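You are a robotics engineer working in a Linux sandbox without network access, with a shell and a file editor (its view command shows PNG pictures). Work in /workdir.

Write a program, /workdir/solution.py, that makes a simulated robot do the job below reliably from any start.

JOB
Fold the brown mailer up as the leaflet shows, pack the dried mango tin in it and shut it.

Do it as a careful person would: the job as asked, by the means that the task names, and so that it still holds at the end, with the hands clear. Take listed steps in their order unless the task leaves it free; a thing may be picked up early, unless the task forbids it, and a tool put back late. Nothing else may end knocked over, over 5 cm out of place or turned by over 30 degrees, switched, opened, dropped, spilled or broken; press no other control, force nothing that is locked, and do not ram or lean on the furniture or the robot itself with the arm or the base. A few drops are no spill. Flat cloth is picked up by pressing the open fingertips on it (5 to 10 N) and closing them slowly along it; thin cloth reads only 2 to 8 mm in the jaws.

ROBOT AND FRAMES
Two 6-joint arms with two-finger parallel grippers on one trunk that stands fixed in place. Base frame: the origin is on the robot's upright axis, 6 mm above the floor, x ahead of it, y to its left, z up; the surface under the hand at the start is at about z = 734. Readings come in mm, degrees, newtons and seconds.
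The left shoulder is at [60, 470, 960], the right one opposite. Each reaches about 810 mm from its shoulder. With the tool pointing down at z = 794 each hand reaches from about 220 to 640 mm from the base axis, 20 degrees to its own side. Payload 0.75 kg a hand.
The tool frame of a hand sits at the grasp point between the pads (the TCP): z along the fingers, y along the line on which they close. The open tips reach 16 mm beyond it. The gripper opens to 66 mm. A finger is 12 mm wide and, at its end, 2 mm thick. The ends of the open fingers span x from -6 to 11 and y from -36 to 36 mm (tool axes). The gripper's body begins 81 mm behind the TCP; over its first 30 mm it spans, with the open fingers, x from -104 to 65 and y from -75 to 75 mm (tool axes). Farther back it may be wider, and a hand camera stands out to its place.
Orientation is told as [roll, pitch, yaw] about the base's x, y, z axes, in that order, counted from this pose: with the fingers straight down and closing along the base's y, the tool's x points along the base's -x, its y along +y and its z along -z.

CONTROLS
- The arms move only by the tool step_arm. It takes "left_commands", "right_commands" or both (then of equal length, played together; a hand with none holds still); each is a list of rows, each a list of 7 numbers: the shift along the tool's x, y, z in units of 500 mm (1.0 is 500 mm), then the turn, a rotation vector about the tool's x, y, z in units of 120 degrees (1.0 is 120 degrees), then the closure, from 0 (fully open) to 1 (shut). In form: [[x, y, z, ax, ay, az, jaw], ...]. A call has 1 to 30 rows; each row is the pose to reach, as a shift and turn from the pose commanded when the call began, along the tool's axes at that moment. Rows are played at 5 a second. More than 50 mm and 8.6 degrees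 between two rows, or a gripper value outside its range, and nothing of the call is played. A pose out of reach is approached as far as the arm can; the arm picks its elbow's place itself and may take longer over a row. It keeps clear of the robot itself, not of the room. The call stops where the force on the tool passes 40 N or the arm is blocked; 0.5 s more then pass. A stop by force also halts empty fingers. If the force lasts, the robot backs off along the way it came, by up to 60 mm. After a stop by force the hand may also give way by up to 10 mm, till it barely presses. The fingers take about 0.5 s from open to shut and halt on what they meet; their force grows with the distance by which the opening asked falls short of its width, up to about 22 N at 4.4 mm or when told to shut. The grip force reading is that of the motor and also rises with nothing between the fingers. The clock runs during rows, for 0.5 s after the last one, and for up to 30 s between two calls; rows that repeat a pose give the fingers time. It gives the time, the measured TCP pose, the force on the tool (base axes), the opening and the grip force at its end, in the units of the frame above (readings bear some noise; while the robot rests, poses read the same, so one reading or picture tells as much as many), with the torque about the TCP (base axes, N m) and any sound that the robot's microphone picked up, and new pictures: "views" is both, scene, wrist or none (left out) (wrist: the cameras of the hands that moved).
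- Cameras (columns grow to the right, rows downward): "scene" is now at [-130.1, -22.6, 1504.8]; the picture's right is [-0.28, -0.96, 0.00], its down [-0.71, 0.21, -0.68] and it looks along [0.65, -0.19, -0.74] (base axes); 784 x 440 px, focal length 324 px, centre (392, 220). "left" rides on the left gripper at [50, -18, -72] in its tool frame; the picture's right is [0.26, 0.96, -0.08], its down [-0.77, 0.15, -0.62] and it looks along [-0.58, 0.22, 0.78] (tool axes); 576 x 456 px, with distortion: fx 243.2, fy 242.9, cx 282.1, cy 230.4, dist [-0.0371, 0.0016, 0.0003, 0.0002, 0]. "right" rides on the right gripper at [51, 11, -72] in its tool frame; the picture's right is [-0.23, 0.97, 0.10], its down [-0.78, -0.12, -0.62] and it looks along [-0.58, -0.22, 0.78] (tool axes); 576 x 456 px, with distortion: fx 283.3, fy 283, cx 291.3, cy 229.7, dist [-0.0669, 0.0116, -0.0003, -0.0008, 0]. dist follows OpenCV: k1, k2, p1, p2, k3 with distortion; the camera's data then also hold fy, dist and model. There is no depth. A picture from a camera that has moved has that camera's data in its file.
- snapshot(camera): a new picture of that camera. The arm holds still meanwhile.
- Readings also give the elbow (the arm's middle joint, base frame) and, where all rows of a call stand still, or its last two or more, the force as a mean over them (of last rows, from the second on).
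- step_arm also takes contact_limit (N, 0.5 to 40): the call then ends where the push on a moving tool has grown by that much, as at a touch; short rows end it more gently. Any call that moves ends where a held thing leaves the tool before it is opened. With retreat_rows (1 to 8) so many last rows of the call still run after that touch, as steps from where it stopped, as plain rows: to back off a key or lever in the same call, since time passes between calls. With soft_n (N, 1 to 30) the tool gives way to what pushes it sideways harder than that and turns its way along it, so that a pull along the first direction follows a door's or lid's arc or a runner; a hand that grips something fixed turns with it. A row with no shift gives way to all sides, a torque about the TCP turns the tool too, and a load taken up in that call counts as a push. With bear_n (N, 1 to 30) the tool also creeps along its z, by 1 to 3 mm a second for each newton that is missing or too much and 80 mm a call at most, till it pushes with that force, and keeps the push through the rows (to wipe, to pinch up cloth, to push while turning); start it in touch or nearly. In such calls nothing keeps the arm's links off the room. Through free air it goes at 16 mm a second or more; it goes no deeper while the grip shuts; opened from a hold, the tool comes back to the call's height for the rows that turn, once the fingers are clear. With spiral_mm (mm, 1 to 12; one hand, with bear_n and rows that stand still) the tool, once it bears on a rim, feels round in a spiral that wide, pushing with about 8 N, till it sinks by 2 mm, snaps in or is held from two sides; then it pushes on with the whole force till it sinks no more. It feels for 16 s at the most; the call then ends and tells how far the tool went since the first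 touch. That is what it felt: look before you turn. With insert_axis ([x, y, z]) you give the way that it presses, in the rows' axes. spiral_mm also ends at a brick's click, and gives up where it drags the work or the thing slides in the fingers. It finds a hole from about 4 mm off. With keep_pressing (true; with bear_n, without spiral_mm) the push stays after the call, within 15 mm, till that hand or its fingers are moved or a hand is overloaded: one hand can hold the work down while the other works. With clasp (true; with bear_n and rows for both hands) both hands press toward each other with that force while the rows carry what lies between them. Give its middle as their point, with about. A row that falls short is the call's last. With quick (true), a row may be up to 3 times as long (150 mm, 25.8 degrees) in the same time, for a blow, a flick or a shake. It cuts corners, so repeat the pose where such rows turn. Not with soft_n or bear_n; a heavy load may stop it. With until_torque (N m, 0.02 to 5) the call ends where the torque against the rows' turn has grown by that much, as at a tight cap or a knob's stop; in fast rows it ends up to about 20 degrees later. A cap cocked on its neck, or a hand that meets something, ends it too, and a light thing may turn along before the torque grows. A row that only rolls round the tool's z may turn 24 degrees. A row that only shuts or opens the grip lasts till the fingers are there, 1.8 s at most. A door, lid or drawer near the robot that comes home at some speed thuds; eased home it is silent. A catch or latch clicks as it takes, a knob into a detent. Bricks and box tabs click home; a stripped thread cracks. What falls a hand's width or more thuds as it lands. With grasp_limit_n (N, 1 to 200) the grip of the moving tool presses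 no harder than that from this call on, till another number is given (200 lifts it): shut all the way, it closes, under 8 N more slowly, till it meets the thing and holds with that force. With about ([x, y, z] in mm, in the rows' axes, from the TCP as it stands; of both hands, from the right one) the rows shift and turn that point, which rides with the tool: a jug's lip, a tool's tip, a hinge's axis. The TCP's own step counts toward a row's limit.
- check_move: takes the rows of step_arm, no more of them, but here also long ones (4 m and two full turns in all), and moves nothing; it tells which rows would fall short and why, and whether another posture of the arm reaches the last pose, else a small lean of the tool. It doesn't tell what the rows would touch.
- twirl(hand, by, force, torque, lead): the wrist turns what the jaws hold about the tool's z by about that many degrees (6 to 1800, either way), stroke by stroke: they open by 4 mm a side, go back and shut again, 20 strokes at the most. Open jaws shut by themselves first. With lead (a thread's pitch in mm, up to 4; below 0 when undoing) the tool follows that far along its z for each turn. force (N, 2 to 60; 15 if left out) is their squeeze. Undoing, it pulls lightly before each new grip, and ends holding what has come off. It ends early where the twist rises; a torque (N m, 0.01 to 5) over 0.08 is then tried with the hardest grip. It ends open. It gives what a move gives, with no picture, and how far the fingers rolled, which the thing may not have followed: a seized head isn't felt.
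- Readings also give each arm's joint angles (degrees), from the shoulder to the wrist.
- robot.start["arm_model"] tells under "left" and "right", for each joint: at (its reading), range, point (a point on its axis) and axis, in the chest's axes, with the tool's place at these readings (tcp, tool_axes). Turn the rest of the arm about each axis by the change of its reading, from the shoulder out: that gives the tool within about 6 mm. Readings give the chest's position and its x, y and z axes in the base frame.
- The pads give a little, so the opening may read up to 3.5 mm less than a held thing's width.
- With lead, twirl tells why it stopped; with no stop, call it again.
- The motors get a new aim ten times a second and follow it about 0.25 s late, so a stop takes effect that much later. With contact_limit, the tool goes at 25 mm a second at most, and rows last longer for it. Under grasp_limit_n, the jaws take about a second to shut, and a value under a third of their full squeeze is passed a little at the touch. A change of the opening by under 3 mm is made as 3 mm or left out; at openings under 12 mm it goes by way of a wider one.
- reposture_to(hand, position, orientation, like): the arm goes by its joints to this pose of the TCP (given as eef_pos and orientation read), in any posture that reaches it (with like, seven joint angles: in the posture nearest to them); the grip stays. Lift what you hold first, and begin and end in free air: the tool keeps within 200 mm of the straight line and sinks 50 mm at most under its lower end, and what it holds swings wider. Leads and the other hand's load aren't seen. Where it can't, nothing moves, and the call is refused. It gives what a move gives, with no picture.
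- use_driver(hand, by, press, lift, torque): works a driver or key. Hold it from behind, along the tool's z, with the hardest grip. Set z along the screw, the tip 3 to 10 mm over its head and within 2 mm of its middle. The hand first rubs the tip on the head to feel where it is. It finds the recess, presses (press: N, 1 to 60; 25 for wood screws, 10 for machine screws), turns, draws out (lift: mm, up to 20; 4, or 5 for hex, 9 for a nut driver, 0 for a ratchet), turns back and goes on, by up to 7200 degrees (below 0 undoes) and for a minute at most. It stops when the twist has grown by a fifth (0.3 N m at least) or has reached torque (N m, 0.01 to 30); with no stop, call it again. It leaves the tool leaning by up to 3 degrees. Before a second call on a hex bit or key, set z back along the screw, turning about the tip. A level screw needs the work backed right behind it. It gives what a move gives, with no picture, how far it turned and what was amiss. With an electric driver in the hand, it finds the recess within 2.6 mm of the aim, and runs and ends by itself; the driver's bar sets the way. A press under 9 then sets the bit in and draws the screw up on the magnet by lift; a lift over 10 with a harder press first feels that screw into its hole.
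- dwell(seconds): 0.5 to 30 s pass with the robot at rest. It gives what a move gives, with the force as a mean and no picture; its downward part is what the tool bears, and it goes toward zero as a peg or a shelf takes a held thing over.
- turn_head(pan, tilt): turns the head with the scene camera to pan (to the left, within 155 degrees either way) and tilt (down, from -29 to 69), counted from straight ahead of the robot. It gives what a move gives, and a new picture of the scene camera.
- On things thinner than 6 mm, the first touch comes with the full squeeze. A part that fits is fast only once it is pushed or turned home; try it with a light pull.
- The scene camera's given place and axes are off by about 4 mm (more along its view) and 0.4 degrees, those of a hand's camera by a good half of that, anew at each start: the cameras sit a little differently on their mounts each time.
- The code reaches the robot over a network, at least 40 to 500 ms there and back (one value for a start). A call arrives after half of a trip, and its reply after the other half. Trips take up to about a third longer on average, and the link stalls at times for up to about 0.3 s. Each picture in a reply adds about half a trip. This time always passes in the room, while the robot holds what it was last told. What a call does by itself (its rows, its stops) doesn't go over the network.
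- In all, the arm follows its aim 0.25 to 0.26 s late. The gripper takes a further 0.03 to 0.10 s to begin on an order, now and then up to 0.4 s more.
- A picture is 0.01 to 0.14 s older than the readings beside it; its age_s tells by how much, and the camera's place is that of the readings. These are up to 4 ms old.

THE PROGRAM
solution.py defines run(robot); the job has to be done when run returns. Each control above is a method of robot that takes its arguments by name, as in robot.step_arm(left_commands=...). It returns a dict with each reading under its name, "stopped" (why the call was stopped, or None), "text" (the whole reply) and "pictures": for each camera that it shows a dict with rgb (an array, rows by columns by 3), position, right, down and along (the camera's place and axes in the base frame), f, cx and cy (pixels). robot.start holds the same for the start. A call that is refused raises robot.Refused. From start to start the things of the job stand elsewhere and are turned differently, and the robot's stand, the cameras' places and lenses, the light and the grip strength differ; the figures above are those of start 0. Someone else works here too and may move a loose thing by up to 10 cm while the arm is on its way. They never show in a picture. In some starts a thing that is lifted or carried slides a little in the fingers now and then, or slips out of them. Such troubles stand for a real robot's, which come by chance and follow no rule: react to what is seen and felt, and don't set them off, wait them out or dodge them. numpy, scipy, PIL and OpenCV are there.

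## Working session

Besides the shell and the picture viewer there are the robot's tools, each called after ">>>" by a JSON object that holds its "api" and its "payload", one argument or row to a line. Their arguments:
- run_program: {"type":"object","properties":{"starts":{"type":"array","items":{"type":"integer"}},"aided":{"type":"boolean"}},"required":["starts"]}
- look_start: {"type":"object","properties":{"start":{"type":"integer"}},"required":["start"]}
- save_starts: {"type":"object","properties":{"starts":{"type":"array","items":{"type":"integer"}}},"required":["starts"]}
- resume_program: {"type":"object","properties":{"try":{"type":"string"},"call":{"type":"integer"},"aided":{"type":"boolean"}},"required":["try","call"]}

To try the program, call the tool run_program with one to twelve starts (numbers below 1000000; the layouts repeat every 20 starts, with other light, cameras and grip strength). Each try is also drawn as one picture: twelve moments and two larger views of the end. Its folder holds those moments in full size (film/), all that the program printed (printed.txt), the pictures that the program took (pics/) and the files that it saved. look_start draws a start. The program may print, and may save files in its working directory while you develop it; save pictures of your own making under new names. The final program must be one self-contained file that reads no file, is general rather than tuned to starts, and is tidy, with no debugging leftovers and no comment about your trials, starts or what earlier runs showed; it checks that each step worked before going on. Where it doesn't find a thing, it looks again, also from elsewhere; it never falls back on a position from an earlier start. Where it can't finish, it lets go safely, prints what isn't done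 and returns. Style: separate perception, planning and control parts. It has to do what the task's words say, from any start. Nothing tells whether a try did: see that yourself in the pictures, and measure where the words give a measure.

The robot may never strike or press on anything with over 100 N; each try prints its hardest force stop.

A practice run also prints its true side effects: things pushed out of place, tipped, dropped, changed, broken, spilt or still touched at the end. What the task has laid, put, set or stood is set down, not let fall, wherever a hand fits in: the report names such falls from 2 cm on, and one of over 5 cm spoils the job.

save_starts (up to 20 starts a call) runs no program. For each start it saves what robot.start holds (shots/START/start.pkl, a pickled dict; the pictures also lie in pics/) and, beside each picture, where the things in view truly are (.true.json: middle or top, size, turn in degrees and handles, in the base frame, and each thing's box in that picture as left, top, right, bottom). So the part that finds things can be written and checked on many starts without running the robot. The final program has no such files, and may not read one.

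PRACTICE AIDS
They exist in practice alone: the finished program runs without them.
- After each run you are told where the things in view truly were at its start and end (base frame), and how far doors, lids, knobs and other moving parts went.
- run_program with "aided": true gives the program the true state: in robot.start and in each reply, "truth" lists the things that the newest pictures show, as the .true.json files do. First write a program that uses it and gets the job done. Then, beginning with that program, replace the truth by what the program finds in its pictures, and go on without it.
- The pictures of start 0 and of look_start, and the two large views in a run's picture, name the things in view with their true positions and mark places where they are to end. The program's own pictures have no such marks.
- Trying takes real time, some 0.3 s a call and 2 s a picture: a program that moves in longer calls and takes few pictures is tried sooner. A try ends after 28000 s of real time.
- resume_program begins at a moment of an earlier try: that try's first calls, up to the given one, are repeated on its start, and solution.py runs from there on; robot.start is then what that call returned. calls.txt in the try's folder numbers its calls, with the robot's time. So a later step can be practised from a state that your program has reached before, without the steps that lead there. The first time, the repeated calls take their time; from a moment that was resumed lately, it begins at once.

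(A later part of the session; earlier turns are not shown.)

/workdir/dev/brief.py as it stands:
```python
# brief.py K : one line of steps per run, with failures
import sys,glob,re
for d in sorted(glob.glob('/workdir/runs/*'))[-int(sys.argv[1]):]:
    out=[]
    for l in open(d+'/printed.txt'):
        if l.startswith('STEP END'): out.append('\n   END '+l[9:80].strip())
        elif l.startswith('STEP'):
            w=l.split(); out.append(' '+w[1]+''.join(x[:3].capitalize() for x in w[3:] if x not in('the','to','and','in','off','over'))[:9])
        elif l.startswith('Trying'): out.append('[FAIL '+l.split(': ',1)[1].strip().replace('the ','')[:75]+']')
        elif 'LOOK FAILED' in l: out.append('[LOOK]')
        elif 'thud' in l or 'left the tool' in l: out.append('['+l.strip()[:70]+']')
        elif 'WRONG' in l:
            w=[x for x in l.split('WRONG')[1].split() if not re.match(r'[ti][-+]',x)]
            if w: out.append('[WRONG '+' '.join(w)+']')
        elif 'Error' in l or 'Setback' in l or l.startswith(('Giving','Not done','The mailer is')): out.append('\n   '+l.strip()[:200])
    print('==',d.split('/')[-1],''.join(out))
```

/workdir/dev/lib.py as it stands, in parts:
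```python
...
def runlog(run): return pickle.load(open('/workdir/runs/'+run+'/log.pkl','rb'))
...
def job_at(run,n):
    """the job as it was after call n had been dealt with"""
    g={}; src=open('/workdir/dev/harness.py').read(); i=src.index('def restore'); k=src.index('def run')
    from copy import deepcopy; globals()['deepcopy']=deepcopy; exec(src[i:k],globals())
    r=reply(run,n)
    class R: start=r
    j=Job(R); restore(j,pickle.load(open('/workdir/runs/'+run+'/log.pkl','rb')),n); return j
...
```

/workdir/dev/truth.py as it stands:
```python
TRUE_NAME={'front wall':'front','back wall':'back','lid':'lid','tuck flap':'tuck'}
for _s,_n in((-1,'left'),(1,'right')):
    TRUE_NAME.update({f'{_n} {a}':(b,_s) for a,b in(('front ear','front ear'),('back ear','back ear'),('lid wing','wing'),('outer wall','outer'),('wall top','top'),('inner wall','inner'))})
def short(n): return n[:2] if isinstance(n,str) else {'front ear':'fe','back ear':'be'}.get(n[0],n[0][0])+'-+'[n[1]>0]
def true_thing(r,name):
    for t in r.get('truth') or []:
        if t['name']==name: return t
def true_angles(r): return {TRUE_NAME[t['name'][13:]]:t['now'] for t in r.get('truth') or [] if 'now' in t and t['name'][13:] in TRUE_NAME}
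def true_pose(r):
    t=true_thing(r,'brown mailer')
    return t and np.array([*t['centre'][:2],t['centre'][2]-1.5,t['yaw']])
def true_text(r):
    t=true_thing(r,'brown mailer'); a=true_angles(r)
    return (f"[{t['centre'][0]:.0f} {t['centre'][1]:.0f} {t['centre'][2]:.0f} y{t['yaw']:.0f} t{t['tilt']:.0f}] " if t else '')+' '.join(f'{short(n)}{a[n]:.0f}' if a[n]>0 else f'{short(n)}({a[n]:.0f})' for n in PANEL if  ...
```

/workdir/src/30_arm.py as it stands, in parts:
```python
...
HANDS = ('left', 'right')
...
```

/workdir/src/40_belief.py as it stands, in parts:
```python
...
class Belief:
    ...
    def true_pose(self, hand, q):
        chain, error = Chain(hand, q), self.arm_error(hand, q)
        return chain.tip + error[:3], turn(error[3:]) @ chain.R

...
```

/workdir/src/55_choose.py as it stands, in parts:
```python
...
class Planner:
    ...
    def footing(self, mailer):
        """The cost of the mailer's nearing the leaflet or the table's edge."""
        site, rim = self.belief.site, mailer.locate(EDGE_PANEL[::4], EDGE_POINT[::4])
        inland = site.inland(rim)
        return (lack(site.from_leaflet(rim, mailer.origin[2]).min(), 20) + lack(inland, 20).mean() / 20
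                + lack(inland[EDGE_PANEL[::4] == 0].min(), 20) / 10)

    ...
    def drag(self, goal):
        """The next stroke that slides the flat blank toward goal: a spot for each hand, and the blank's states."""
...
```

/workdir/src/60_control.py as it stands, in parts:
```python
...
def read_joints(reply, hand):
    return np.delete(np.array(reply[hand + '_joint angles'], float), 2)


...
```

>>> {"api": "run_program", "payload": {
  "starts": [7,8,11,17,0,6],
  "aided": true
}}

```text
start 7: the program ran to its end; ended at 154 s after 66 calls; force stops 0; side effects: none; picture: runs/094_start7/film.png
truly, at the start (base frame, mm): brown mailer middle [455.0, -21.0, 737.0], turned -146.0 degrees; dried mango tin middle [403.0, -338.0, 752.0], turned -154.0 degrees; brown mailer inside top [457.0, -25.0, 738.0], turned -146.0 degrees; brown mailer front wall middle [408.0, 47.0, 737.0], turned to 0.0 degrees (shut 90.0, open 0.0); brown mailer right front ear middle [316.0, -17.0, 737.0], turned to -0.0 degrees (shut 90.0, open 0.0); brown mailer right outer wall middle [358.0, -87.0, 737.0], turned to -0.0 degrees (shut 90.0, open 0.0); brown mailer left front ear middle [501.0, 110.0, 737.0], turned to -0.0 degrees (shut 90.0, open 0.0); brown mailer right wall top middle [333.0, -104.0, 737.0], turned to 0.0 degrees (shut 90.0, open 0.0); brown mailer right lid wing middle [467.0, -214.0, 737.0], turned to 0.0 degrees (shut 90.0, open 0.0); brown mailer right inner wall middle [309.0, -121.0, 737.0], turned to 0.0 degrees (shut 90.0, open 0.0); brown mailer right back ear middle [408.0, -152.0, 737.0], turned to 0.0 degrees (shut 90.0, open 0.0); brown mailer left outer wall middle [552.0, 45.0, 737.0], turned to -0.0 degrees (shut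 90.0, open 0.0); brown mailer back wall middle [502.0, -90.0, 737.0], turned to -0.0 degrees (shut 90.0, open 0.0); brown mailer lid middle [548.0, -157.0, 737.0], turned to -0.0 degrees (shut 90.0, open 0.0); brown mailer left wall top middle [576.0, 62.0, 737.0], turned to 0.0 degrees (shut 90.0, open 0.0); brown mailer tuck flap middle [591.0, -221.0, 737.0], turned to -0.0 degrees (shut 90.0, open 0.0)
truly, at the end (base frame, mm): brown mailer middle [445.0, -77.0, 737.0], turned -6.0 degrees; dried mango tin middle [380.0, -442.0, 752.0], turned -155.0 degrees; brown mailer inside top [445.0, -73.0, 738.0], turned -6.0 degrees; brown mailer tuck flap middle [470.0, 164.0, 737.0], turned to 0.0 degrees (shut 90.0, open 0.0); brown mailer front wall middle [436.0, -160.0, 737.0], turned to 0.0 degrees (shut 90.0, open 0.0); brown mailer lid middle [462.0, 86.0, 737.0], turned to -0.0 degrees (shut 90.0, open 0.0); brown mailer left lid wing middle [364.0, 98.0, 737.0], turned to 0.0 degrees (shut 90.0, open 0.0); brown mailer left front ear middle [325.0, -147.0, 737.0], turned to 0.1 degrees (shut 90.0, open 0.0); brown mailer right front ear middle [548.0, -170.0, 737.0], turned to 0.1 degrees (shut 90.0, open 0.0); brown mailer right lid wing middle [560.0, 77.0, 737.0], turned to 0.0 degrees (shut 90.0, open 0.0); brown mailer left outer wall middle [328.0, -65.0, 737.0], turned to 0.1 degrees (shut 90.0, open 0.0); brown mailer back wall middle [453.0, 5.0, 737.0], turned to 0.0 degrees (shut 90.0, open 0.0); brown mailer left back ear middle [342.0, 15.0, 737.0], turned to 0.1 degrees (shut 90.0, open 0.0); brown mailer right outer wall middle [562.0, -89.0, 737.0], turned to 0.0 degrees (shut 90.0, open 0.0); brown mailer left wall top middle [298.0, -62.0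, 737.0], turned to 0.2 degrees (shut 90.0, open 0.0); brown mailer right wall top middle [591.0, -92.0, 737.0], turned to 0.3 degrees (shut 90.0, open 0.0)
truly, parts that move: brown mailer front wall turns from 90 (shut) to 0 (open) degrees: 0 at the start, 0 to 0 on the way, 0 at the end; brown mailer right front ear turns from 90 (shut) to 0 (open) degrees: -0 at the start, -0 to 0.1 on the way, 0.1 at the end; brown mailer right outer wall turns from 90 (shut) to 0 (open) degrees: -0 at the start, -0 to -0 on the way, 0 at the end; brown mailer left front ear turns from 90 (shut) to 0 (open) degrees: -0 at the start, -0 to 0.1 on the way, 0.1 at the end; brown mailer right wall top turns from 90 (shut) to 0 (open) degrees: 0 at the start, 0 to 0.3 on the way, 0.3 at the end; brown mailer right lid wing turns from 90 (shut) to 0 (open) degrees: 0 at the start, 0 to 0 on the way, 0 at the end; brown mailer right inner wall turns from 90 (shut) to 0 (open) degrees: 0 at the start, 0 to 0 on the way, 0 at the end; brown mailer right back ear turns from 90 (shut) to 0 (open) degrees: 0 at the start, 0 to 0.1 on the way, 0.1 at the end

start 8: the program ran to its end; ended at 122 s after 39 calls; force stops 0; side effects: none; picture: runs/094_start8/film.png
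truly, at the start (base frame, mm): brown mailer middle [463.0, 144.0, 750.0], turned -26.0 degrees; dried mango tin middle [391.0, -71.0, 765.0], turned 117.0 degrees; brown mailer inside top [465.0, 148.0, 751.0], turned -26.0 degrees; brown mailer front wall middle [428.0, 69.0, 750.0], turned to 0.0 degrees (shut 90.0, open 0.0); brown mailer left front ear middle [327.0, 118.0, 750.0], turned to -0.0 degrees (shut 90.0, open 0.0); brown mailer right front ear middle [529.0, 22.0, 750.0], turned to -0.0 degrees (shut 90.0, open 0.0); brown mailer left wall top middle [331.0, 207.0, 750.0], turned to -0.0 degrees (shut 90.0, open 0.0); brown mailer left inner wall middle [304.0, 220.0, 750.0], turned to -0.0 degrees (shut 90.0, open 0.0); brown mailer left outer wall middle [357.0, 195.0, 750.0], turned to -0.0 degrees (shut 90.0, open 0.0); brown mailer left back ear middle [397.0, 266.0, 750.0], turned to 0.0 degrees (shut 90.0, open 0.0); brown mailer left lid wing middle [446.0, 336.0, 750.0], turned to 0.0 degrees (shut 90.0, open 0.0); brown mailer back wall middle [499.0, 219.0, 750.0], turned to -0.0 degrees (shut 90.0, open 0.0); brown mailer right outer wall middle [570.0, 93.0, 750.0], turned to -0.0 degrees (shut 90.0, open 0.0); leaflet middle [681.0, -124.0, 881.0], turned -138.0 degrees; brown mailer right wall top middle [596.0, 80.0, 750.0], turned to 0.0 degrees (shut 90.0, open 0.0); brown mailer lid middle [534.0, 292.0, 750.0], turned to -0.0 degrees (shut 90.0, open 0.0)
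truly, at the end (base frame, mm): brown mailer middle [437.0, -18.0, 750.0], turned -20.0 degrees; dried mango tin middle [513.0, -419.0, 765.0], turned 49.0 degrees; brown mailer inside top [438.0, -14.0, 751.0], turned -20.0 degrees; brown mailer tuck flap middle [519.0, 210.0, 750.0], turned to 0.0 degrees (shut 90.0, open 0.0); brown mailer left lid wing middle [400.0, 171.0, 750.0], turned to 0.1 degrees (shut 90.0, open 0.0); brown mailer lid middle [493.0, 137.0, 750.0], turned to 0.0 degrees (shut 90.0, open 0.0); brown mailer right front ear middle [515.0, -132.0, 750.0], turned to 0.0 degrees (shut 90.0, open 0.0); brown mailer left back ear middle [359.0, 97.0, 750.0], turned to 0.1 degrees (shut 90.0, open 0.0); brown mailer front wall middle [409.0, -96.0, 750.0], turned to 0.0 degrees (shut 90.0, open 0.0); brown mailer right lid wing middle [586.0, 105.0, 750.0], turned to 0.1 degrees (shut 90.0, open 0.0); brown mailer back wall middle [465.0, 61.0, 750.0], turned to 0.0 degrees (shut 90.0, open 0.0); leaflet middle [719.0, -150.0, 881.0], turned -127.0 degrees; brown mailer right outer wall middle [548.0, -57.0, 750.0], turned to 0.0 degrees (shut 90.0, open 0.0); brown mailer right wall top middle [576.0, -67.0, 750.0], turned to -0.0 degrees (shut 90.0, open 0.0); brown mailer left front ear middle [304.0, -57.0, 750.0], turned to 0.0 degrees (shut 90.0, open 0.0); brown mailer right inner wall middle [603.0, -77.0, 750.0], turned to -0.0 degrees (shut 90.0, open 0.0)
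truly, parts that move: brown mailer front wall turns from 90 (shut) to 0 (open) degrees: 0 at the start, 0 to 0 on the way, 0 at the end; brown mailer left front ear turns from 90 (shut) to 0 (open) degrees: -0 at the start, -0 to -0 on the way, 0 at the end; brown mailer right front ear turns from 90 (shut) to 0 (open) degrees: -0 at the start, -0 to -0 on the way, 0 at the end; brown mailer left wall top turns from 90 (shut) to 0 (open) degrees: -0 at the start, -0 to -0 on the way, 0 at the end; brown mailer left inner wall turns from 90 (shut) to 0 (open) degrees: -0 at the start, -0 to -0 on the way, -0 at the end; brown mailer left outer wall turns from 90 (shut) to 0 (open) degrees: -0 at the start, -0 to -0 on the way, 0 at the end; brown mailer left back ear turns from 90 (shut) to 0 (open) degrees: 0 at the start, 0 to 0.1 on the way, 0.1 at the end; brown mailer left lid wing turns from 90 (shut) to 0 (open) degrees: 0 at the start, 0 to 0.1 on the way, 0.1 at the end

start 11: the program ran to its end; ended at 915 s after 287 calls; force stops 2, the hardest at 42 N; side effects: none; picture: runs/094_start11/film.png
truly, at the start (base frame, mm): brown mailer middle [310.0, 228.0, 749.0], turned -70.0 degrees; dried mango tin middle [278.0, 7.0, 765.0], turned 145.0 degrees; brown mailer inside top [314.0, 229.0, 751.0], turned -70.0 degrees; brown mailer right inner wall middle [372.0, 62.0, 749.0], turned to 0.0 degrees (shut 90.0, open 0.0); brown mailer right wall top middle [361.0, 90.0, 749.0], turned to 0.0 degrees (shut 90.0, open 0.0); brown mailer right outer wall middle [351.0, 118.0, 749.0], turned to -0.0 degrees (shut 90.0, open 0.0); brown mailer right front ear middle [272.0, 94.0, 749.0], turned to -0.0 degrees (shut 90.0, open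 0.0); brown mailer left back ear middle [348.0, 361.0, 749.0], turned to 0.0 degrees (shut 90.0, open 0.0); brown mailer left outer wall middle [269.0, 338.0, 749.0], turned to -0.0 degrees (shut 90.0, open 0.0); brown mailer right back ear middle [426.0, 151.0, 749.0], turned to 0.0 degrees (shut 90.0, open 0.0); brown mailer left wall top middle [259.0, 366.0, 749.0], turned to 0.0 degrees (shut 90.0, open 0.0); brown mailer left inner wall middle [249.0, 394.0, 749.0], turned to 0.0 degrees (shut 90.0, open 0.0); brown mailer left lid wing middle [431.0, 378.0, 749.0], turned to 0.0 degrees (shut 90.0, open 0.0); brown mailer back wall middle [388.0, 257.0, 749.0], turned to -0.0 degrees (shut 90.0, open 0.0); brown mailer lid middle [464.0, 285.0, 749.0], turned to -0.0 degrees (shut 90.0, open 0.0); brown mailer front wall middle [232.0, 199.0, 749.0], turned to 0.0 degrees (shut 90.0, open 0.0)
truly, at the end (base frame, mm): brown mailer right wall top middle [355.0, -85.0, 802.0], turned to 92.9 degrees (shut 90.0, open 0.0); brown mailer left wall top middle [356.0, 91.0, 802.0], turned to 91.4 degrees (shut 90.0, open 0.0); brown mailer right outer wall middle [355.0, -88.0, 776.0], turned to 89.5 degrees (shut 90.0, open 0.0); brown mailer right lid wing middle [355.0, -77.0, 781.0], turned to 88.8 degrees (shut 90.0, open 0.0); brown mailer right inner wall middle [355.0, -81.0, 776.0], turned to 86.3 degrees (shut 90.0, open 0.0); brown mailer left outer wall middle [356.0, 94.0, 776.0], turned to 89.5 degrees (shut 90.0, open 0.0); brown mailer left lid wing middle [356.0, 83.0, 781.0], turned to 88.8 degrees (shut 90.0, open 0.0); brown mailer left inner wall middle [356.0, 87.0, 776.0], turned to 87.9 degrees (shut 90.0, open 0.0); brown mailer lid middle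 [356.0, 3.0, 800.0], turned to 91.1 degrees (shut 90.0, open 0.0); brown mailer front wall middle [299.0, 3.0, 776.0], turned to 89.1 degrees (shut 90.0, open 0.0); brown mailer tuck flap middle [302.0, 3.0, 775.0], turned to 88.4 degrees (shut 90.0, open 0.0); brown mailer back wall middle [412.0, 3.0, 776.0], turned to 91.3 degrees (shut 90.0, open 0.0); leaflet middle [667.0, 76.0, 881.0], turned -118.0 degrees
truly, parts that move: brown mailer right inner wall turns from 90 (shut) to 0 (open) degrees: 0 at the start, 0 to 108.1 on the way, 86.3 at the end; brown mailer right wall top turns from 90 (shut) to 0 (open) degrees: 0 at the start, 0 to 94.2 on the way, 92.9 at the end; brown mailer right outer wall turns from 90 (shut) to 0 (open) degrees: -0 at the start, -1 to 90.5 on the way, 89.5 at the end; brown mailer right front ear turns from 90 (shut) to 0 (open) degrees: -0 at the start, -30 to 170.2 on the way, 89.5 at the end; brown mailer left back ear turns from 90 (shut) to 0 (open) degrees: 0 at the start, -14.6 to 172 on the way, 89.5 at the end; brown mailer left outer wall turns from 90 (shut) to 0 (open) degrees: -0 at the start, -0 to 90.5 on the way, 89.5 at the end; brown mailer right back ear turns from 90 (shut) to 0 (open) degrees: 0 at the start, -14.6 to 163.7 on the way, 89.5 at the end; brown mailer left wall top turns from 90 (shut) to 0 (open) degrees: 0 at the start, 0 to 94.2 on the way, 91.4 at the end

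start 17: the program ran to its end; ended at 153 s after 42 calls; force stops 1, the hardest at 40 N; side effects: none; picture: runs/094_start17/film.png
truly, at the start (base frame, mm): brown mailer middle [270.0, 326.0, 742.0], turned -120.0 degrees; dried mango tin middle [234.0, -58.0, 758.0], turned -24.0 degrees; brown mailer inside top [273.0, 324.0, 743.0], turned -120.0 degrees; brown mailer left front ear middle [255.0, 464.0, 742.0], turned to -0.0 degrees (shut 90.0, open 0.0); brown mailer front wall middle [198.0, 367.0, 742.0], turned to 0.0 degrees (shut 90.0, open 0.0); brown mailer left outer wall middle [328.0, 428.0, 742.0], turned to -0.0 degrees (shut 90.0, open 0.0); brown mailer left wall top middle [343.0, 454.0, 742.0], turned to 0.0 degrees (shut 90.0, open 0.0); brown mailer left inner wall middle [358.0, 479.0, 742.0], turned to 0.0 degrees (shut 90.0, open 0.0); brown mailer left back ear middle [396.0, 382.0, 742.0], turned to 0.0 degrees (shut 90.0, open 0.0); brown mailer back wall middle [342.0, 284.0, 742.0], turned to -0.0 degrees (shut 90.0, open 0.0); brown mailer right outer wall middle [211.0, 224.0, 742.0], turned to -0.0 degrees (shut 90.0, open 0.0); oregano jar middle [160.0, -742.0, 774.0], turned -96.0 degrees; brown mailer right inner wall middle [181.0, 173.0, 742.0], turned to 0.0 degrees (shut 90.0, open 0.0); brown mailer right back ear middle [284.0, 188.0, 742.0], turned to 0.0 degrees (shut 90.0, open 0.0); brown mailer left lid wing middle [462.0, 328.0, 742.0], turned to 0.0 degrees (shut 90.0, open 0.0); brown mailer lid middle [412.0, 244.0, 742.0], turned to -0.0 degrees (shut 90.0, open 0.0)
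truly, at the end (base frame, mm): brown mailer middle [270.0, 326.0, 742.0], turned -120.0 degrees; dried mango tin middle [234.0, -57.0, 757.0], turned -24.0 degrees; brown mailer inside top [273.0, 324.0, 743.0], turned -120.0 degrees; brown mailer left outer wall middle [328.0, 428.0, 742.0], turned to -0.0 degrees (shut 90.0, open 0.0); brown mailer left front ear middle [255.0, 464.0, 742.0], turned to -0.0 degrees (shut 90.0, open 0.0); brown mailer left wall top middle [343.0, 454.0, 742.0], turned to 0.0 degrees (shut 90.0, open 0.0); brown mailer left inner wall middle [358.0, 479.0, 742.0], turned to 0.0 degrees (shut 90.0, open 0.0); brown mailer front wall middle [198.0, 367.0, 742.0], turned to 0.0 degrees (shut 90.0, open 0.0); brown mailer left back ear middle [396.0, 382.0, 742.0], turned to 0.0 degrees (shut 90.0, open 0.0); brown mailer back wall middle [342.0, 284.0, 742.0], turned to -0.0 degrees (shut 90.0, open 0.0); brown mailer right lid wing middle [363.0, 158.0, 742.0], turned to 0.0 degrees (shut 90.0, open 0.0); brown mailer right back ear middle [284.0, 188.0, 742.0], turned to 0.0 degrees (shut 90.0, open 0.0); brown mailer left lid wing middle [462.0, 328.0, 742.0], turned to 0.0 degrees (shut 90.0, open 0.0); brown mailer right inner wall middle [181.0, 173.0, 742.0], turned to 0.0 degrees (shut 90.0, open 0.0); brown mailer right outer wall middle [211.0, 224.0, 742.0], turned to -0.0 degrees (shut 90.0, open 0.0); brown mailer lid middle [412.0, 244.0, 742.0], turned to -0.0 degrees (shut 90.0, open 0.0)
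truly, parts that move: brown mailer left front ear turns from 90 (shut) to 0 (open) degrees: -0 at the start, -0 to -0 on the way, -0 at the end; brown mailer front wall turns from 90 (shut) to 0 (open) degrees: 0 at the start, 0 to 0 on the way, 0 at the end; brown mailer left outer wall turns from 90 (shut) to 0 (open) degrees: -0 at the start, -0 to -0 on the way, -0 at the end; brown mailer left wall top turns from 90 (shut) to 0 (open) degrees: 0 at the start, 0 to 0 on the way, 0 at the end; brown mailer left inner wall turns from 90 (shut) to 0 (open) degrees: 0 at the start, 0 to 0 on the way, 0 at the end; brown mailer left back ear turns from 90 (shut) to 0 (open) degrees: 0 at the start, 0 to 0 on the way, 0 at the end; brown mailer back wall turns from 90 (shut) to 0 (open) degrees: -0 at the start, -0 to -0 on the way, -0 at the end; brown mailer right outer wall turns from 90 (shut) to 0 (open) degrees: -0 at the start, -0 to -0 on the way, -0 at the end

start 0: the program ran to its end; ended at 906 s after 272 calls; force stops 1, the hardest at 40 N; side effects: none; picture: runs/094_start0/film.png
truly, at the start (base frame, mm): brown mailer middle [366.0, 130.0, 735.0], turned 48.0 degrees; dried mango tin middle [428.0, -286.0, 751.0], turned -156.0 degrees; brown mailer inside top [363.0, 133.0, 737.0], turned 48.0 degrees; brown mailer right outer wall middle [444.0, 217.0, 735.0], turned to -0.0 degrees (shut 90.0, open 0.0); brown mailer right wall top middle [464.0, 240.0, 735.0], turned to 0.0 degrees (shut 90.0, open 0.0); brown mailer right back ear middle [380.0, 268.0, 735.0], turned to 0.0 degrees (shut 90.0, open 0.0); brown mailer right inner wall middle [484.0, 261.0, 735.0], turned to 0.0 degrees (shut 90.0, open 0.0);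 brown mailer right front ear middle [501.0, 159.0, 735.0], turned to -0.0 degrees (shut 90.0, open 0.0); brown mailer back wall middle [304.0, 185.0, 735.0], turned to -0.0 degrees (shut 90.0, open 0.0); brown mailer front wall middle [427.0, 75.0, 735.0], turned to 0.0 degrees (shut 90.0, open 0.0); brown mailer right lid wing middle [308.0, 314.0, 735.0], turned to 0.0 degrees (shut 90.0, open 0.0); brown mailer lid middle [243.0, 240.0, 735.0], turned to -0.0 degrees (shut 90.0, open 0.0); brown mailer left front ear middle [351.0, -8.0, 735.0], turned to -0.0 degrees (shut 90.0, open 0.0); brown mailer left outer wall middle [287.0, 42.0, 735.0], turned to -0.0 degrees (shut 90.0, open 0.0); brown mailer left back ear middle [230.0, 101.0, 735.0], turned to 0.0 degrees (shut 90.0, open 0.0); brown mailer left inner wall middle [247.0, -2.0, 735.0], turned to 0.0 degrees (shut 90.0, open 0.0)
truly, at the end (base frame, mm): brown mailer left wall top middle [382.0, 84.0, 788.0], turned to 91.4 degrees (shut 90.0, open 0.0); brown mailer right wall top middle [396.0, -91.0, 788.0], turned to 92.8 degrees (shut 90.0, open 0.0); brown mailer left outer wall middle [381.0, 88.0, 762.0], turned to 89.5 degrees (shut 90.0, open 0.0); brown mailer left lid wing middle [382.0, 76.0, 767.0], turned to 90.8 degrees (shut 90.0, open 0.0); brown mailer right outer wall middle [396.0, -94.0, 762.0], turned to 89.5 degrees (shut 90.0, open 0.0); brown mailer left inner wall middle [382.0, 80.0, 762.0], turned to 87.8 degrees (shut 90.0, open 0.0); brown mailer right lid wing middle [395.0, -83.0, 767.0], turned to 88.8 degrees (shut 90.0, open 0.0); brown mailer right inner wall middle [396.0, -87.0, 762.0], turned to 86.4 degrees (shut 90.0, open 0.0); brown mailer lid middle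 [389.0, -3.0, 786.0], turned to 91.2 degrees (shut 90.0, open 0.0); brown mailer back wall middle [445.0, 1.0, 762.0], turned to 91.0 degrees (shut 90.0, open 0.0); brown mailer tuck flap middle [335.0, -8.0, 761.0], turned to 88.3 degrees (shut 90.0, open 0.0); brown mailer front wall middle [332.0, -8.0, 761.0], turned to 89.1 degrees (shut 90.0, open 0.0); leaflet middle [716.0, 14.0, 866.0], turned -94.0 degrees
truly, parts that move: brown mailer right outer wall turns from 90 (shut) to 0 (open) degrees: -0 at the start, -0.1 to 90.5 on the way, 89.5 at the end; brown mailer right wall top turns from 90 (shut) to 0 (open) degrees: 0 at the start, -0.1 to 94.1 on the way, 92.8 at the end; brown mailer right back ear turns from 90 (shut) to 0 (open) degrees: 0 at the start, -15.9 to 166.1 on the way, 89.5 at the end; brown mailer right inner wall turns from 90 (shut) to 0 (open) degrees: 0 at the start, -0.1 to 108.4 on the way, 86.4 at the end; brown mailer right front ear turns from 90 (shut) to 0 (open) degrees: -0 at the start, -35.2 to 170.1 on the way, 89.5 at the end; brown mailer back wall turns from 90 (shut) to 0 (open) degrees: -0 at the start, -0 to 143.9 on the way, 91 at the end; brown mailer front wall turns from 90 (shut) to 0 (open) degrees: 0 at the start, 0 to 151.2 on the way, 89.1 at the end; brown mailer right lid wing turns from 90 (shut) to 0 (open) degrees: 0 at the start, 0 to 169.2 on the way, 88.8 at the end

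start 6: the program ran to its end; ended at 264 s after 76 calls; force stops 1, the hardest at 47 N; side effects: none; picture: runs/094_start6/film.png
truly, at the start (base frame, mm): brown mailer middle [338.0, 115.0, 746.0], turned -112.0 degrees; dried mango tin middle [489.0, -259.0, 761.0], turned 120.0 degrees; brown mailer inside top [341.0, 113.0, 747.0], turned -112.0 degrees; brown mailer front wall middle [261.0, 145.0, 746.0], turned to 0.0 degrees (shut 90.0, open 0.0); brown mailer right inner wall middle [273.0, -49.0, 746.0], turned to 0.0 degrees (shut 90.0, open 0.0); brown mailer back wall middle [415.0, 84.0, 746.0], turned to -0.0 degrees (shut 90.0, open 0.0); brown mailer right wall top middle [284.0, -22.0, 746.0], turned to 0.0 degrees (shut 90.0, open 0.0); brown mailer left outer wall middle [381.0, 224.0, 746.0], turned to -0.0 degrees (shut 90.0, open 0.0); brown mailer right outer wall middle [294.0, 6.0, 746.0], turned to -0.0 degrees (shut 90.0, open 0.0); brown mailer left front ear middle [303.0, 249.0, 746.0], turned to -0.0 degrees (shut 90.0, open 0.0); brown mailer right back ear middle [372.0, -19.0, 746.0], turned to 0.0 degrees (shut 90.0, open 0.0); brown mailer left back ear middle [455.0, 189.0, 746.0], turned to 0.0 degrees (shut 90.0, open 0.0); brown mailer right front ear middle [220.0, 41.0, 746.0], turned to -0.0 degrees (shut 90.0, open 0.0); brown mailer left wall top middle [392.0, 252.0, 746.0], turned to 0.0 degrees (shut 90.0, open 0.0); brown mailer left inner wall middle [402.0, 279.0, 746.0], turned to 0.0 degrees (shut 90.0, open 0.0); brown mailer lid middle [491.0, 55.0, 746.0], turned to -0.0 degrees (shut 90.0, open 0.0)
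truly, at the end (base frame, mm): brown mailer middle [398.0, -110.0, 746.0], turned -91.0 degrees; dried mango tin middle [608.0, -373.0, 761.0], turned 51.0 degrees; brown mailer inside top [402.0, -110.0, 747.0], turned -91.0 degrees; brown mailer left front ear middle [336.0, 3.0, 771.0], turned to -9.1 degrees (shut 90.0, open 0.0); brown mailer front wall middle [338.0, -109.0, 772.0], turned to 83.6 degrees (shut 90.0, open 0.0); brown mailer left outer wall middle [399.0, 8.0, 746.0], turned to 0.0 degrees (shut 90.0, open 0.0); brown mailer left wall top middle [399.0, 38.0, 746.0], turned to -0.0 degrees (shut 90.0, open 0.0); brown mailer left inner wall middle [399.0, 67.0, 746.0], turned to -0.0 degrees (shut 90.0, open 0.0); brown mailer left back ear middle [465.0, 2.0, 769.0], turned to -1.8 degrees (shut 90.0, open 0.0); brown mailer back wall middle [463.0, -110.0, 771.0], turned to 70.4 degrees (shut 90.0, open 0.0); brown mailer right front ear middle [334.0, -221.0, 771.0], turned to -9.1 degrees (shut 90.0, open 0.0); brown mailer tuck flap middle [530.0, -111.0, 901.0], turned to 68.3 degrees (shut 90.0, open 0.0); brown mailer lid middle [507.0, -111.0, 839.0], turned to -19.5 degrees (shut 90.0, open 0.0); brown mailer right lid wing middle [506.0, -210.0, 840.0], turned to 0.2 degrees (shut 90.0, open 0.0); brown mailer right outer wall middle [397.0, -227.0, 746.0], turned to 0.0 degrees (shut 90.0, open 0.0); brown mailer left lid wing middle [508.0, -12.0, 840.0], turned to 0.1 degrees (shut 90.0, open 0.0)
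truly, parts that move: brown mailer front wall turns from 90 (shut) to 0 (open) degrees: 0 at the start, 0 to 147.9 on the way, 83.6 at the end; brown mailer right inner wall turns from 90 (shut) to 0 (open) degrees: 0 at the start, 0 to 0 on the way, -0 at the end; brown mailer back wall turns from 90 (shut) to 0 (open) degrees: -0 at the start, -0.4 to 143.3 on the way, 70.4 at the end; brown mailer right wall top turns from 90 (shut) to 0 (open) degrees: 0 at the start, 0 to 0 on the way, -0 at the end; brown mailer left outer wall turns from 90 (shut) to 0 (open) degrees: -0 at the start, -0 to 0.1 on the way, 0 at the end; brown mailer right outer wall turns from 90 (shut) to 0 (open) degrees: -0 at the start, -0 to 0.3 on the way, 0 at the end; brown mailer left front ear turns from 90 (shut) to 0 (open) degrees: -0 at the start, -25 to -0 on the way, -9.1 at the end; brown mailer right back ear turns from 90 (shut) to 0 (open) degrees: 0 at the start, -14.2 to 0.1 on the way, -1.8 at the end
```

```bash
cd /workdir && python3 dev/brief.py 6
```

```text
== 094_start0  #3PutTinAsi #16LayBlaStr #24GetLidTab #43CreTuc #52RaiFroBac[FAIL move was stopped in row 5 (left hand): force on tool passed its limit at 40] #68RaiFroBac #87TurTraFac #95FolRigFro #106FolRigBac #118FolLefFro #118MakRooFol #136FolLefBac #147GetLefSid #159RolLefSid #174PreLefSid #180GetRigSid #192RolRigSid #207PreRigSid #213FolLefWin #227FolRigWin #227MakRooFol #248PacTin #263ShuLid
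   END []
== 094_start11  #3PutTinAsi[FAIL tin has been moved.] #8PutTinAsi #19LayBlaStr #28LayBlaStr #36LayBlaStr #44GetLidTab #55CreTuc #64RaiFroBac #83TurTraFac #90FolRigFro #101FolRigBac #112FolLefFro #112MakRooFol #130FolLefBac #130MakRooFol #148GetLefSid[FAIL move was stopped in row 4 (left hand): force on tool passed its limit at 40] #158GetLefSid #170RolLefSid #185PreLefSid[FAIL move was stopped in row 13 (left hand): force on tool passed its limit at 4] #191PreLefSid #197GetRigSid #209RolRigSid #224PreRigSid #230FolLefWin #244FolRigWin #259PacTin #259MakRooPac #279ShuLid
   END []
== 094_start17  #3PutTinAsi[FAIL move was stopped in row 4 (left hand): force on tool passed its limit at 40] #17FinTin #22PutTinAsi[FAIL move was out of reach.] #27PutTinAsi[FAIL move was out of reach.] #32PutTinAsi[FAIL move was out of reach.] #37PutTinAsi[FAIL move was out of reach.]
   END ['put the tin aside', 'lay the blank straight', 'get the lid off the ta
== 094_start6  #3PutTinAsi #14LayBlaStr #23LayBlaStr #31GetLidTab #42CreTuc #51RaiFroBac #70TurTraFac
   raise Setback(f'the move was {reason or "out of reach"}')
   <run_path>.Setback: the move was stopped in row 2 (left hand): the force on the tool passed its limit at 47 N (the readings are from after the stop); the commanded pose is now the measured one
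== 094_start7  #3PutTinAsi #14LayBlaStr #22LayBlaStr #30LayBlaStr #38LayBlaStr #46LayBlaStr #54GetLidTab[FAIL fingers found nothing to bear on.]
   END ['lay the blank straight', 'get the lid off the table', 'crease the tuc
== 094_start8  #3PutTinAsi #16LayBlaStr[LOOK][LOOK][LOOK][LOOK][LOOK]
   raise Setback('the mailer is not where it should be')
   <run_path>.Setback: the mailer is not where it should be
   raise Setback('the mailer is not where it should be')
   <run_path>.Setback: the mailer is not where it should be
```

```bash
cd /workdir && for s in 7 8; do cut -c1-150 runs/094_start$s/printed.txt | grep -v "^ *$\|=>\|File\|  [a-z]" | head -24; done; cut -c1-230 runs/094_start17/printed.txt | grep '!' | head -3; cut -c1-170 runs/094_start6/printed.txt | grep -A22 'turn the tray' | grep -v File; cat > /tmp/a.py <<'E'
exec(open('/workdir/dev/lib.py').read())
for s in (7,8,6,17,0):
    j=job_at(f'094_start{s}',4); print(s,j.crosswise.state[:4],j.lengthwise.state[:4],j.belief.site.leaflet)
E
python3 /tmp/a.py
```

```text
STEP #3 6s put the tin aside
#14 35s look q0.87 [458 -26 736 y-146]  | [455 -21 737 y-146 t0] 
STEP #14 35s lay the blank straight
#16 41s look q0.91 [458 -26 735 y-146]  | [455 -21 737 y-146 t0] 
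#22 56s look q0.76 [438 -60 736 y-87]  | [435 -56 737 y-87 t0] 
STEP #22 56s lay the blank straight
#24 65s look q0.78 [438 -60 735 y-87]  | [435 -56 737 y-87 t0] 
#30 80s look q0.74 [446 -83 735 y-27]  | [443 -80 737 y-27 t0] 
STEP #30 80s lay the blank straight
#32 85s look q0.77 [445 -83 735 y-27]  | [443 -80 737 y-27 t0] 
#38 98s look q0.71 [444 -82 735 y-10]  | [443 -79 737 y-10 t0] 
STEP #38 98s lay the blank straight
#40 103s look q0.75 [444 -82 735 y-10]  | [443 -79 737 y-10 t0] 
#46 116s look q0.72 [444 -81 735 y-7]  | [443 -78 737 y-7 t0] 
STEP #46 116s lay the blank straight
#48 121s look q0.76 [444 -81 735 y-7]  | [443 -78 737 y-7 t0] 
#54 134s look q0.73 [443 -82 735 y-6]  | [444 -79 737 y-6 t0] 
STEP #54 134s get the lid off the table
#56 139s look q0.69 [443 -82 735 y-6]  | [444 -79 737 y-6 t0] 
Trying to get the lid off the table: the fingers found nothing to bear on.
#66 154s look q0.75 [444 -81 735 y-6]  | [445 -77 737 y-6 t0] 
STEP END ['lay the blank straight', 'get the lid off the table', 'crease the tuck', 'raise the front and back walls', 'turn the tray to face the robot
STEP #3 7s put the tin aside
#16 54s look q0.81 [465 146 748 y-26]  | [463 144 750 y-26 t0] 
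STEP #16 54s lay the blank straight
#18 60s look q0.85 [464 146 748 y-26]  | [463 144 750 y-26 t0] 
#25 80s LOOK FAILED the mailer is not where it should be | [437 -18 750 y-20 t0] 
#28 90s LOOK FAILED the mailer is not where it should be | [437 -18 750 y-20 t0] 
#31 99s LOOK FAILED the mailer is not where it should be | [437 -18 750 y-20 t0] 
#35 110s LOOK FAILED the mailer is not where it should be | [437 -18 750 y-20 t0] 
#39 121s LOOK FAILED the mailer is not where it should be | [437 -18 750 y-20 t0] 
<run_path>.Setback: the mailer is not where it should be
During handling of the above exception, another exception occurred:
Traceback (most recent call last):
<run_path>.Setback: the mailer is not where it should be
   ! 13 stopped in row 4 (left hand): the force on the tool passed its limit at 40 N (the readings are from after the stop); the commanded pose is now the measured one
   ! 23 left hand out of reach, approached as far as the arm can: row 26 (row 26: the arm would meet the other arm; short by 31.0 mm and 5.0 degrees)
   ! 28 left hand out of reach, approached as far as the arm can: row 26 (row 26: the arm would meet the other arm; short by 27.0 mm and 4.0 degrees)
STEP #70 213s turn the tray to face the robot
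#72 249s look q0.82 [390 61 744 y-175] fr87 ba77 li(-22) tu69 fe-(-9) be-(-3) fe+(-9) be+(-3) | [391 61 746 y-175 t0] fr86 ba76 li(-19) tu68 fe-(-9) fe+(-9)
   ! 76 stopped in row 2 (left hand): the force on the tool passed its limit at 47 N (the readings are from after the stop); the commanded pose is now the measured one
    j.complete()
    self.attempt(step)
    print(f'STEP #{TAP.n} {TAP.last["time"]:.0f}s {step.name}'); _att(self,step)
    self.inspect(step.outcome)
    self.travel({hand: watch_pose(hand, focus) for hand in HANDS}, hoped)
    self.arms.swing(routes)
    self.play(steps)
    raise Setback(f'the move was {reason or "out of reach"}')
<run_path>.Setback: the move was stopped in row 2 (left hand): the force on the tool passed its limit at 47 N (the readings are from after the stop); the commanded pose i


                                                                                                                                                                          
7 [435.   -85.   733.17   0.  ] [420.   -20.   733.17 -98.  ] [ 660. -260.  -46.]
8 [390.   65.  746.1 180. ] [ 360.  -120.   746.1  -98. ] [620. -50. -45.]
6 [390.    65.   743.02 180.  ] [ 390.   -120.    743.02  -90.  ] [635.  105.   23.5]
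17 [375.   -65.   741.19   0.  ] [420.    60.   741.19 -82.  ] [605.  240.  -14.5]
0 [375.   -65.   736.25   0.  ] [390.     0.   736.25 -90.  ] [615.   25.   -4.5]
```

```bash
cd /workdir && cat > /tmp/a.py <<'E'
exec(open('/workdir/dev/lib.py').read())
for run,n in (('094_start8',16),('094_start7',30),('094_start7',38)):
    j=job_at(run,n); spots,states=j.plan.drag(j.crosswise); print(spots,states[-1].state[[0,1,3]],[int(j.plan.footing(s)) for s in states[::2]])
    L=runlog(run)
    for k in range(n+4,n+8):
        r=L[k]; print(k,*[(h[0],np.int32(j.belief.true_pose(h,read_joints(r,h))[0]),np.int32(j.belief.true_pose(h,r['state'][1][h]['q'])[0]),np.int32(r[h+'_wrist_force'])) for h in HANDS],true_text(r))
def show(run,ks,hs=HANDS):
    L=runlog(run); j=job_at(run,ks[0])
    for k in ks:
        r=L[k]; print(k,*[(h[0],np.int32(j.belief.true_pose(h,read_joints(r,h))[0]),np.int32(r[h+'_orientation']),np.int32(read_joints(r,h)),r[h+'_width']) for h in hs],r['state'][0]['tin'])
show('094_start6',range(72,77)); show('094_start17',range(3,15),['left'])
E
python3 /tmp/a.py | sed 's/array(//g; s/, dtype=int32)//g; s/,  */,/g'
```

```text
{'left': [-55.,83.,4.]),'right': [ 55.,-84.,4.])} [336.72  -3.66 -75.62] [2,3,4,5,6,6,5]
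20 ('l',[451,243,749],[451,245,745],[-7,4,12]) ('r',[477,49,749],[477,45,743],[-3,-5,7]) [464 144 750 y-26 t0] 
21 ('l',[450,243,750],[451,245,749],[ 2,-1,14]) ('r',[477,48,748],[477,45,749],[10,10,12]) [464 144 750 y-26 t0] 
22 ('l',[420,82,749],[404,70,749],[ 0,7,17]) ('r',[266,-84,744],[269,-78,750],[5,2,0]) [444 -11 750 y-21 t0] 
23 ('l',[404,71,773],[404,70,774],[ 4,-3,-4]) ('r',[271,-78,778],[269,-78,775],[ 2,3,-4]) [437 -18 750 y-20 t0] 
{'left': [-55.,83.,4.]),'right': [ 55.,-84.,4.])} [435. -85.   0.] [3,4,5,8,11,16,21]
34 ('l',[434,13,737],[432,15,737],[ 3,-3,13]) ('r',[ 461,-181,736],[ 457,-183,737],[ 1,2,15]) [443 -81 737 y-27 t0] 
35 ('l',[381,0,738],[379,-2,737],[ 7,-1,8]) ('r',[ 491,-171,736],[ 490,-169,736],[-10,-5,17]) [442 -79 737 y-10 t0] 
36 ('l',[379,-3,761],[379,-2,762],[ 4,-5,-5]) ('r',[ 492,-168,762],[ 490,-169,762],[ 6,2,-4]) [443 -79 737 y-10 t0] 
37 ('l',[411,166,915],[410,168,913],[ 6,-4,-1]) ('r',[ 409,-213,915],[ 409,-211,913],[ 6,2,-1]) [443 -79 737 y-10 t0] 
{'left': [-55.,83.,4.]),'right': [ 55.,-84.,4.])} [435. -85.   0.] [10,12,13,15,17,19,21]
42 ('l',[405,5,737],[403,8,736],[ 1,-4,13]) ('r',[ 486,-174,736],[ 484,-174,736],[ 2,1,14]) [443 -80 737 y-9 t0] 
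43 ('l',[383,1,737],[380,-1,736],[ 9,-2,6]) ('r',[ 490,-171,735],[ 490,-169,736],[-8,-6,17]) [443 -78 737 y-7 t0] 
44 ('l',[382,-2,761],[380,-1,761],[ 5,-5,-4]) ('r',[ 492,-170,762],[ 490,-169,761],[ 7,2,-4]) [443 -78 737 y-7 t0] 
45 ('l',[411,166,914],[410,169,912],[ 5,-4,-1]) ('r',[ 410,-210,913],[ 410,-211,912],[ 4,2,-1]) [443 -78 737 y-7 t0] 
72 ('l',[428,122,821],[   1,-10,-176],[  40,42,66,8,77,-138],41.3) ('r',[ 363,-146,925],[ 14,-30,66],[ 33,9,108,38,51,-59],65.9) [ 609.   -375.   -127.82]
73 ('l',[428,122,776],[   1,-10,-176],[  40,46,68,8,71,-139],2.4) ('r',[ 363,-146,925],[ 14,-30,66],[ 33,9,108,38,51,-59],65.9) [ 609.   -375.   -127.82]
74 ('l',[332,-73,773],[  0,-10,-91],[ 61,59,44,5,67,-31],39.7) ('r',[ 363,-146,925],[ 14,-31,67],[ 33,9,108,38,51,-59],65.9) [ 609.   -375.   -127.82]
75 ('l',[330,-62,786],[ -2,-6,-90],[ 61,59,42,5,74,-30],39.7) ('r',[ 365,-145,932],[ 14,-32,67],[ 33,8,107,38,51,-59],65.9) [ 609.   -375.   -127.82]
76 ('l',[323,-56,773],[ -5,-7,-90],[ 60,58,45,8,71,-32],46.7) ('r',[ 361,-147,932],[ 13,-31,68],[ 33,8,108,38,51,-60],65.9) [ 609.   -375.   -127.82]
3 ('l',[273,373,974],[  0,0,-69],[ 26,-21,125,0,76,-43],66.0) [238.5 -53.8 -23.4]
4 ('l',[237,-48,793],[  0,-12,156],[  68,56,47,8,84,-136],66.0) [238.5 -53.8 -23.4]
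5 ('l',[236,-52,798],[  0,-11,156],[  68,56,46,9,85,-136],66.0) [238.5 -53.8 -23.4]
6 ('l',[237,-53,801],[  1,-11,156],[  68,55,46,9,84,-136],66.0) [239.7  -58.7  -24.31]
7 ('l',[240,-56,790],[  0,-11,155],[  68,58,44,8,85,-137],66.0) [239.7  -58.7  -24.31]
8 ('l',[240,-57,790],[  0,-11,155],[  68,58,43,8,85,-137],66.0) [239.7  -58.7  -24.31]
9 ('l',[240,-57,790],[  0,-11,155],[  68,58,43,8,85,-137],66.0) [239.7  -58.7  -24.31]
10 ('l',[240,-58,750],[  0,-11,155],[  68,61,44,8,81,-137],66.0) [239.7  -58.7  -24.31]
11 ('l',[239,-58,750],[  1,-11,155],[  68,61,44,8,81,-137],53.3) [239.7  -58.7  -24.31]
12 ('l',[239,-58,749],[  0,-12,155],[  68,63,40,9,84,-137],53.5) None
13 ('l',[237,-57,752],[  1,-12,156],[  68,61,44,9,81,-137],53.5) None
14 ('l',[246,-63,813],[  1,-12,154],[  67,60,35,9,92,-137],65.5) None
```

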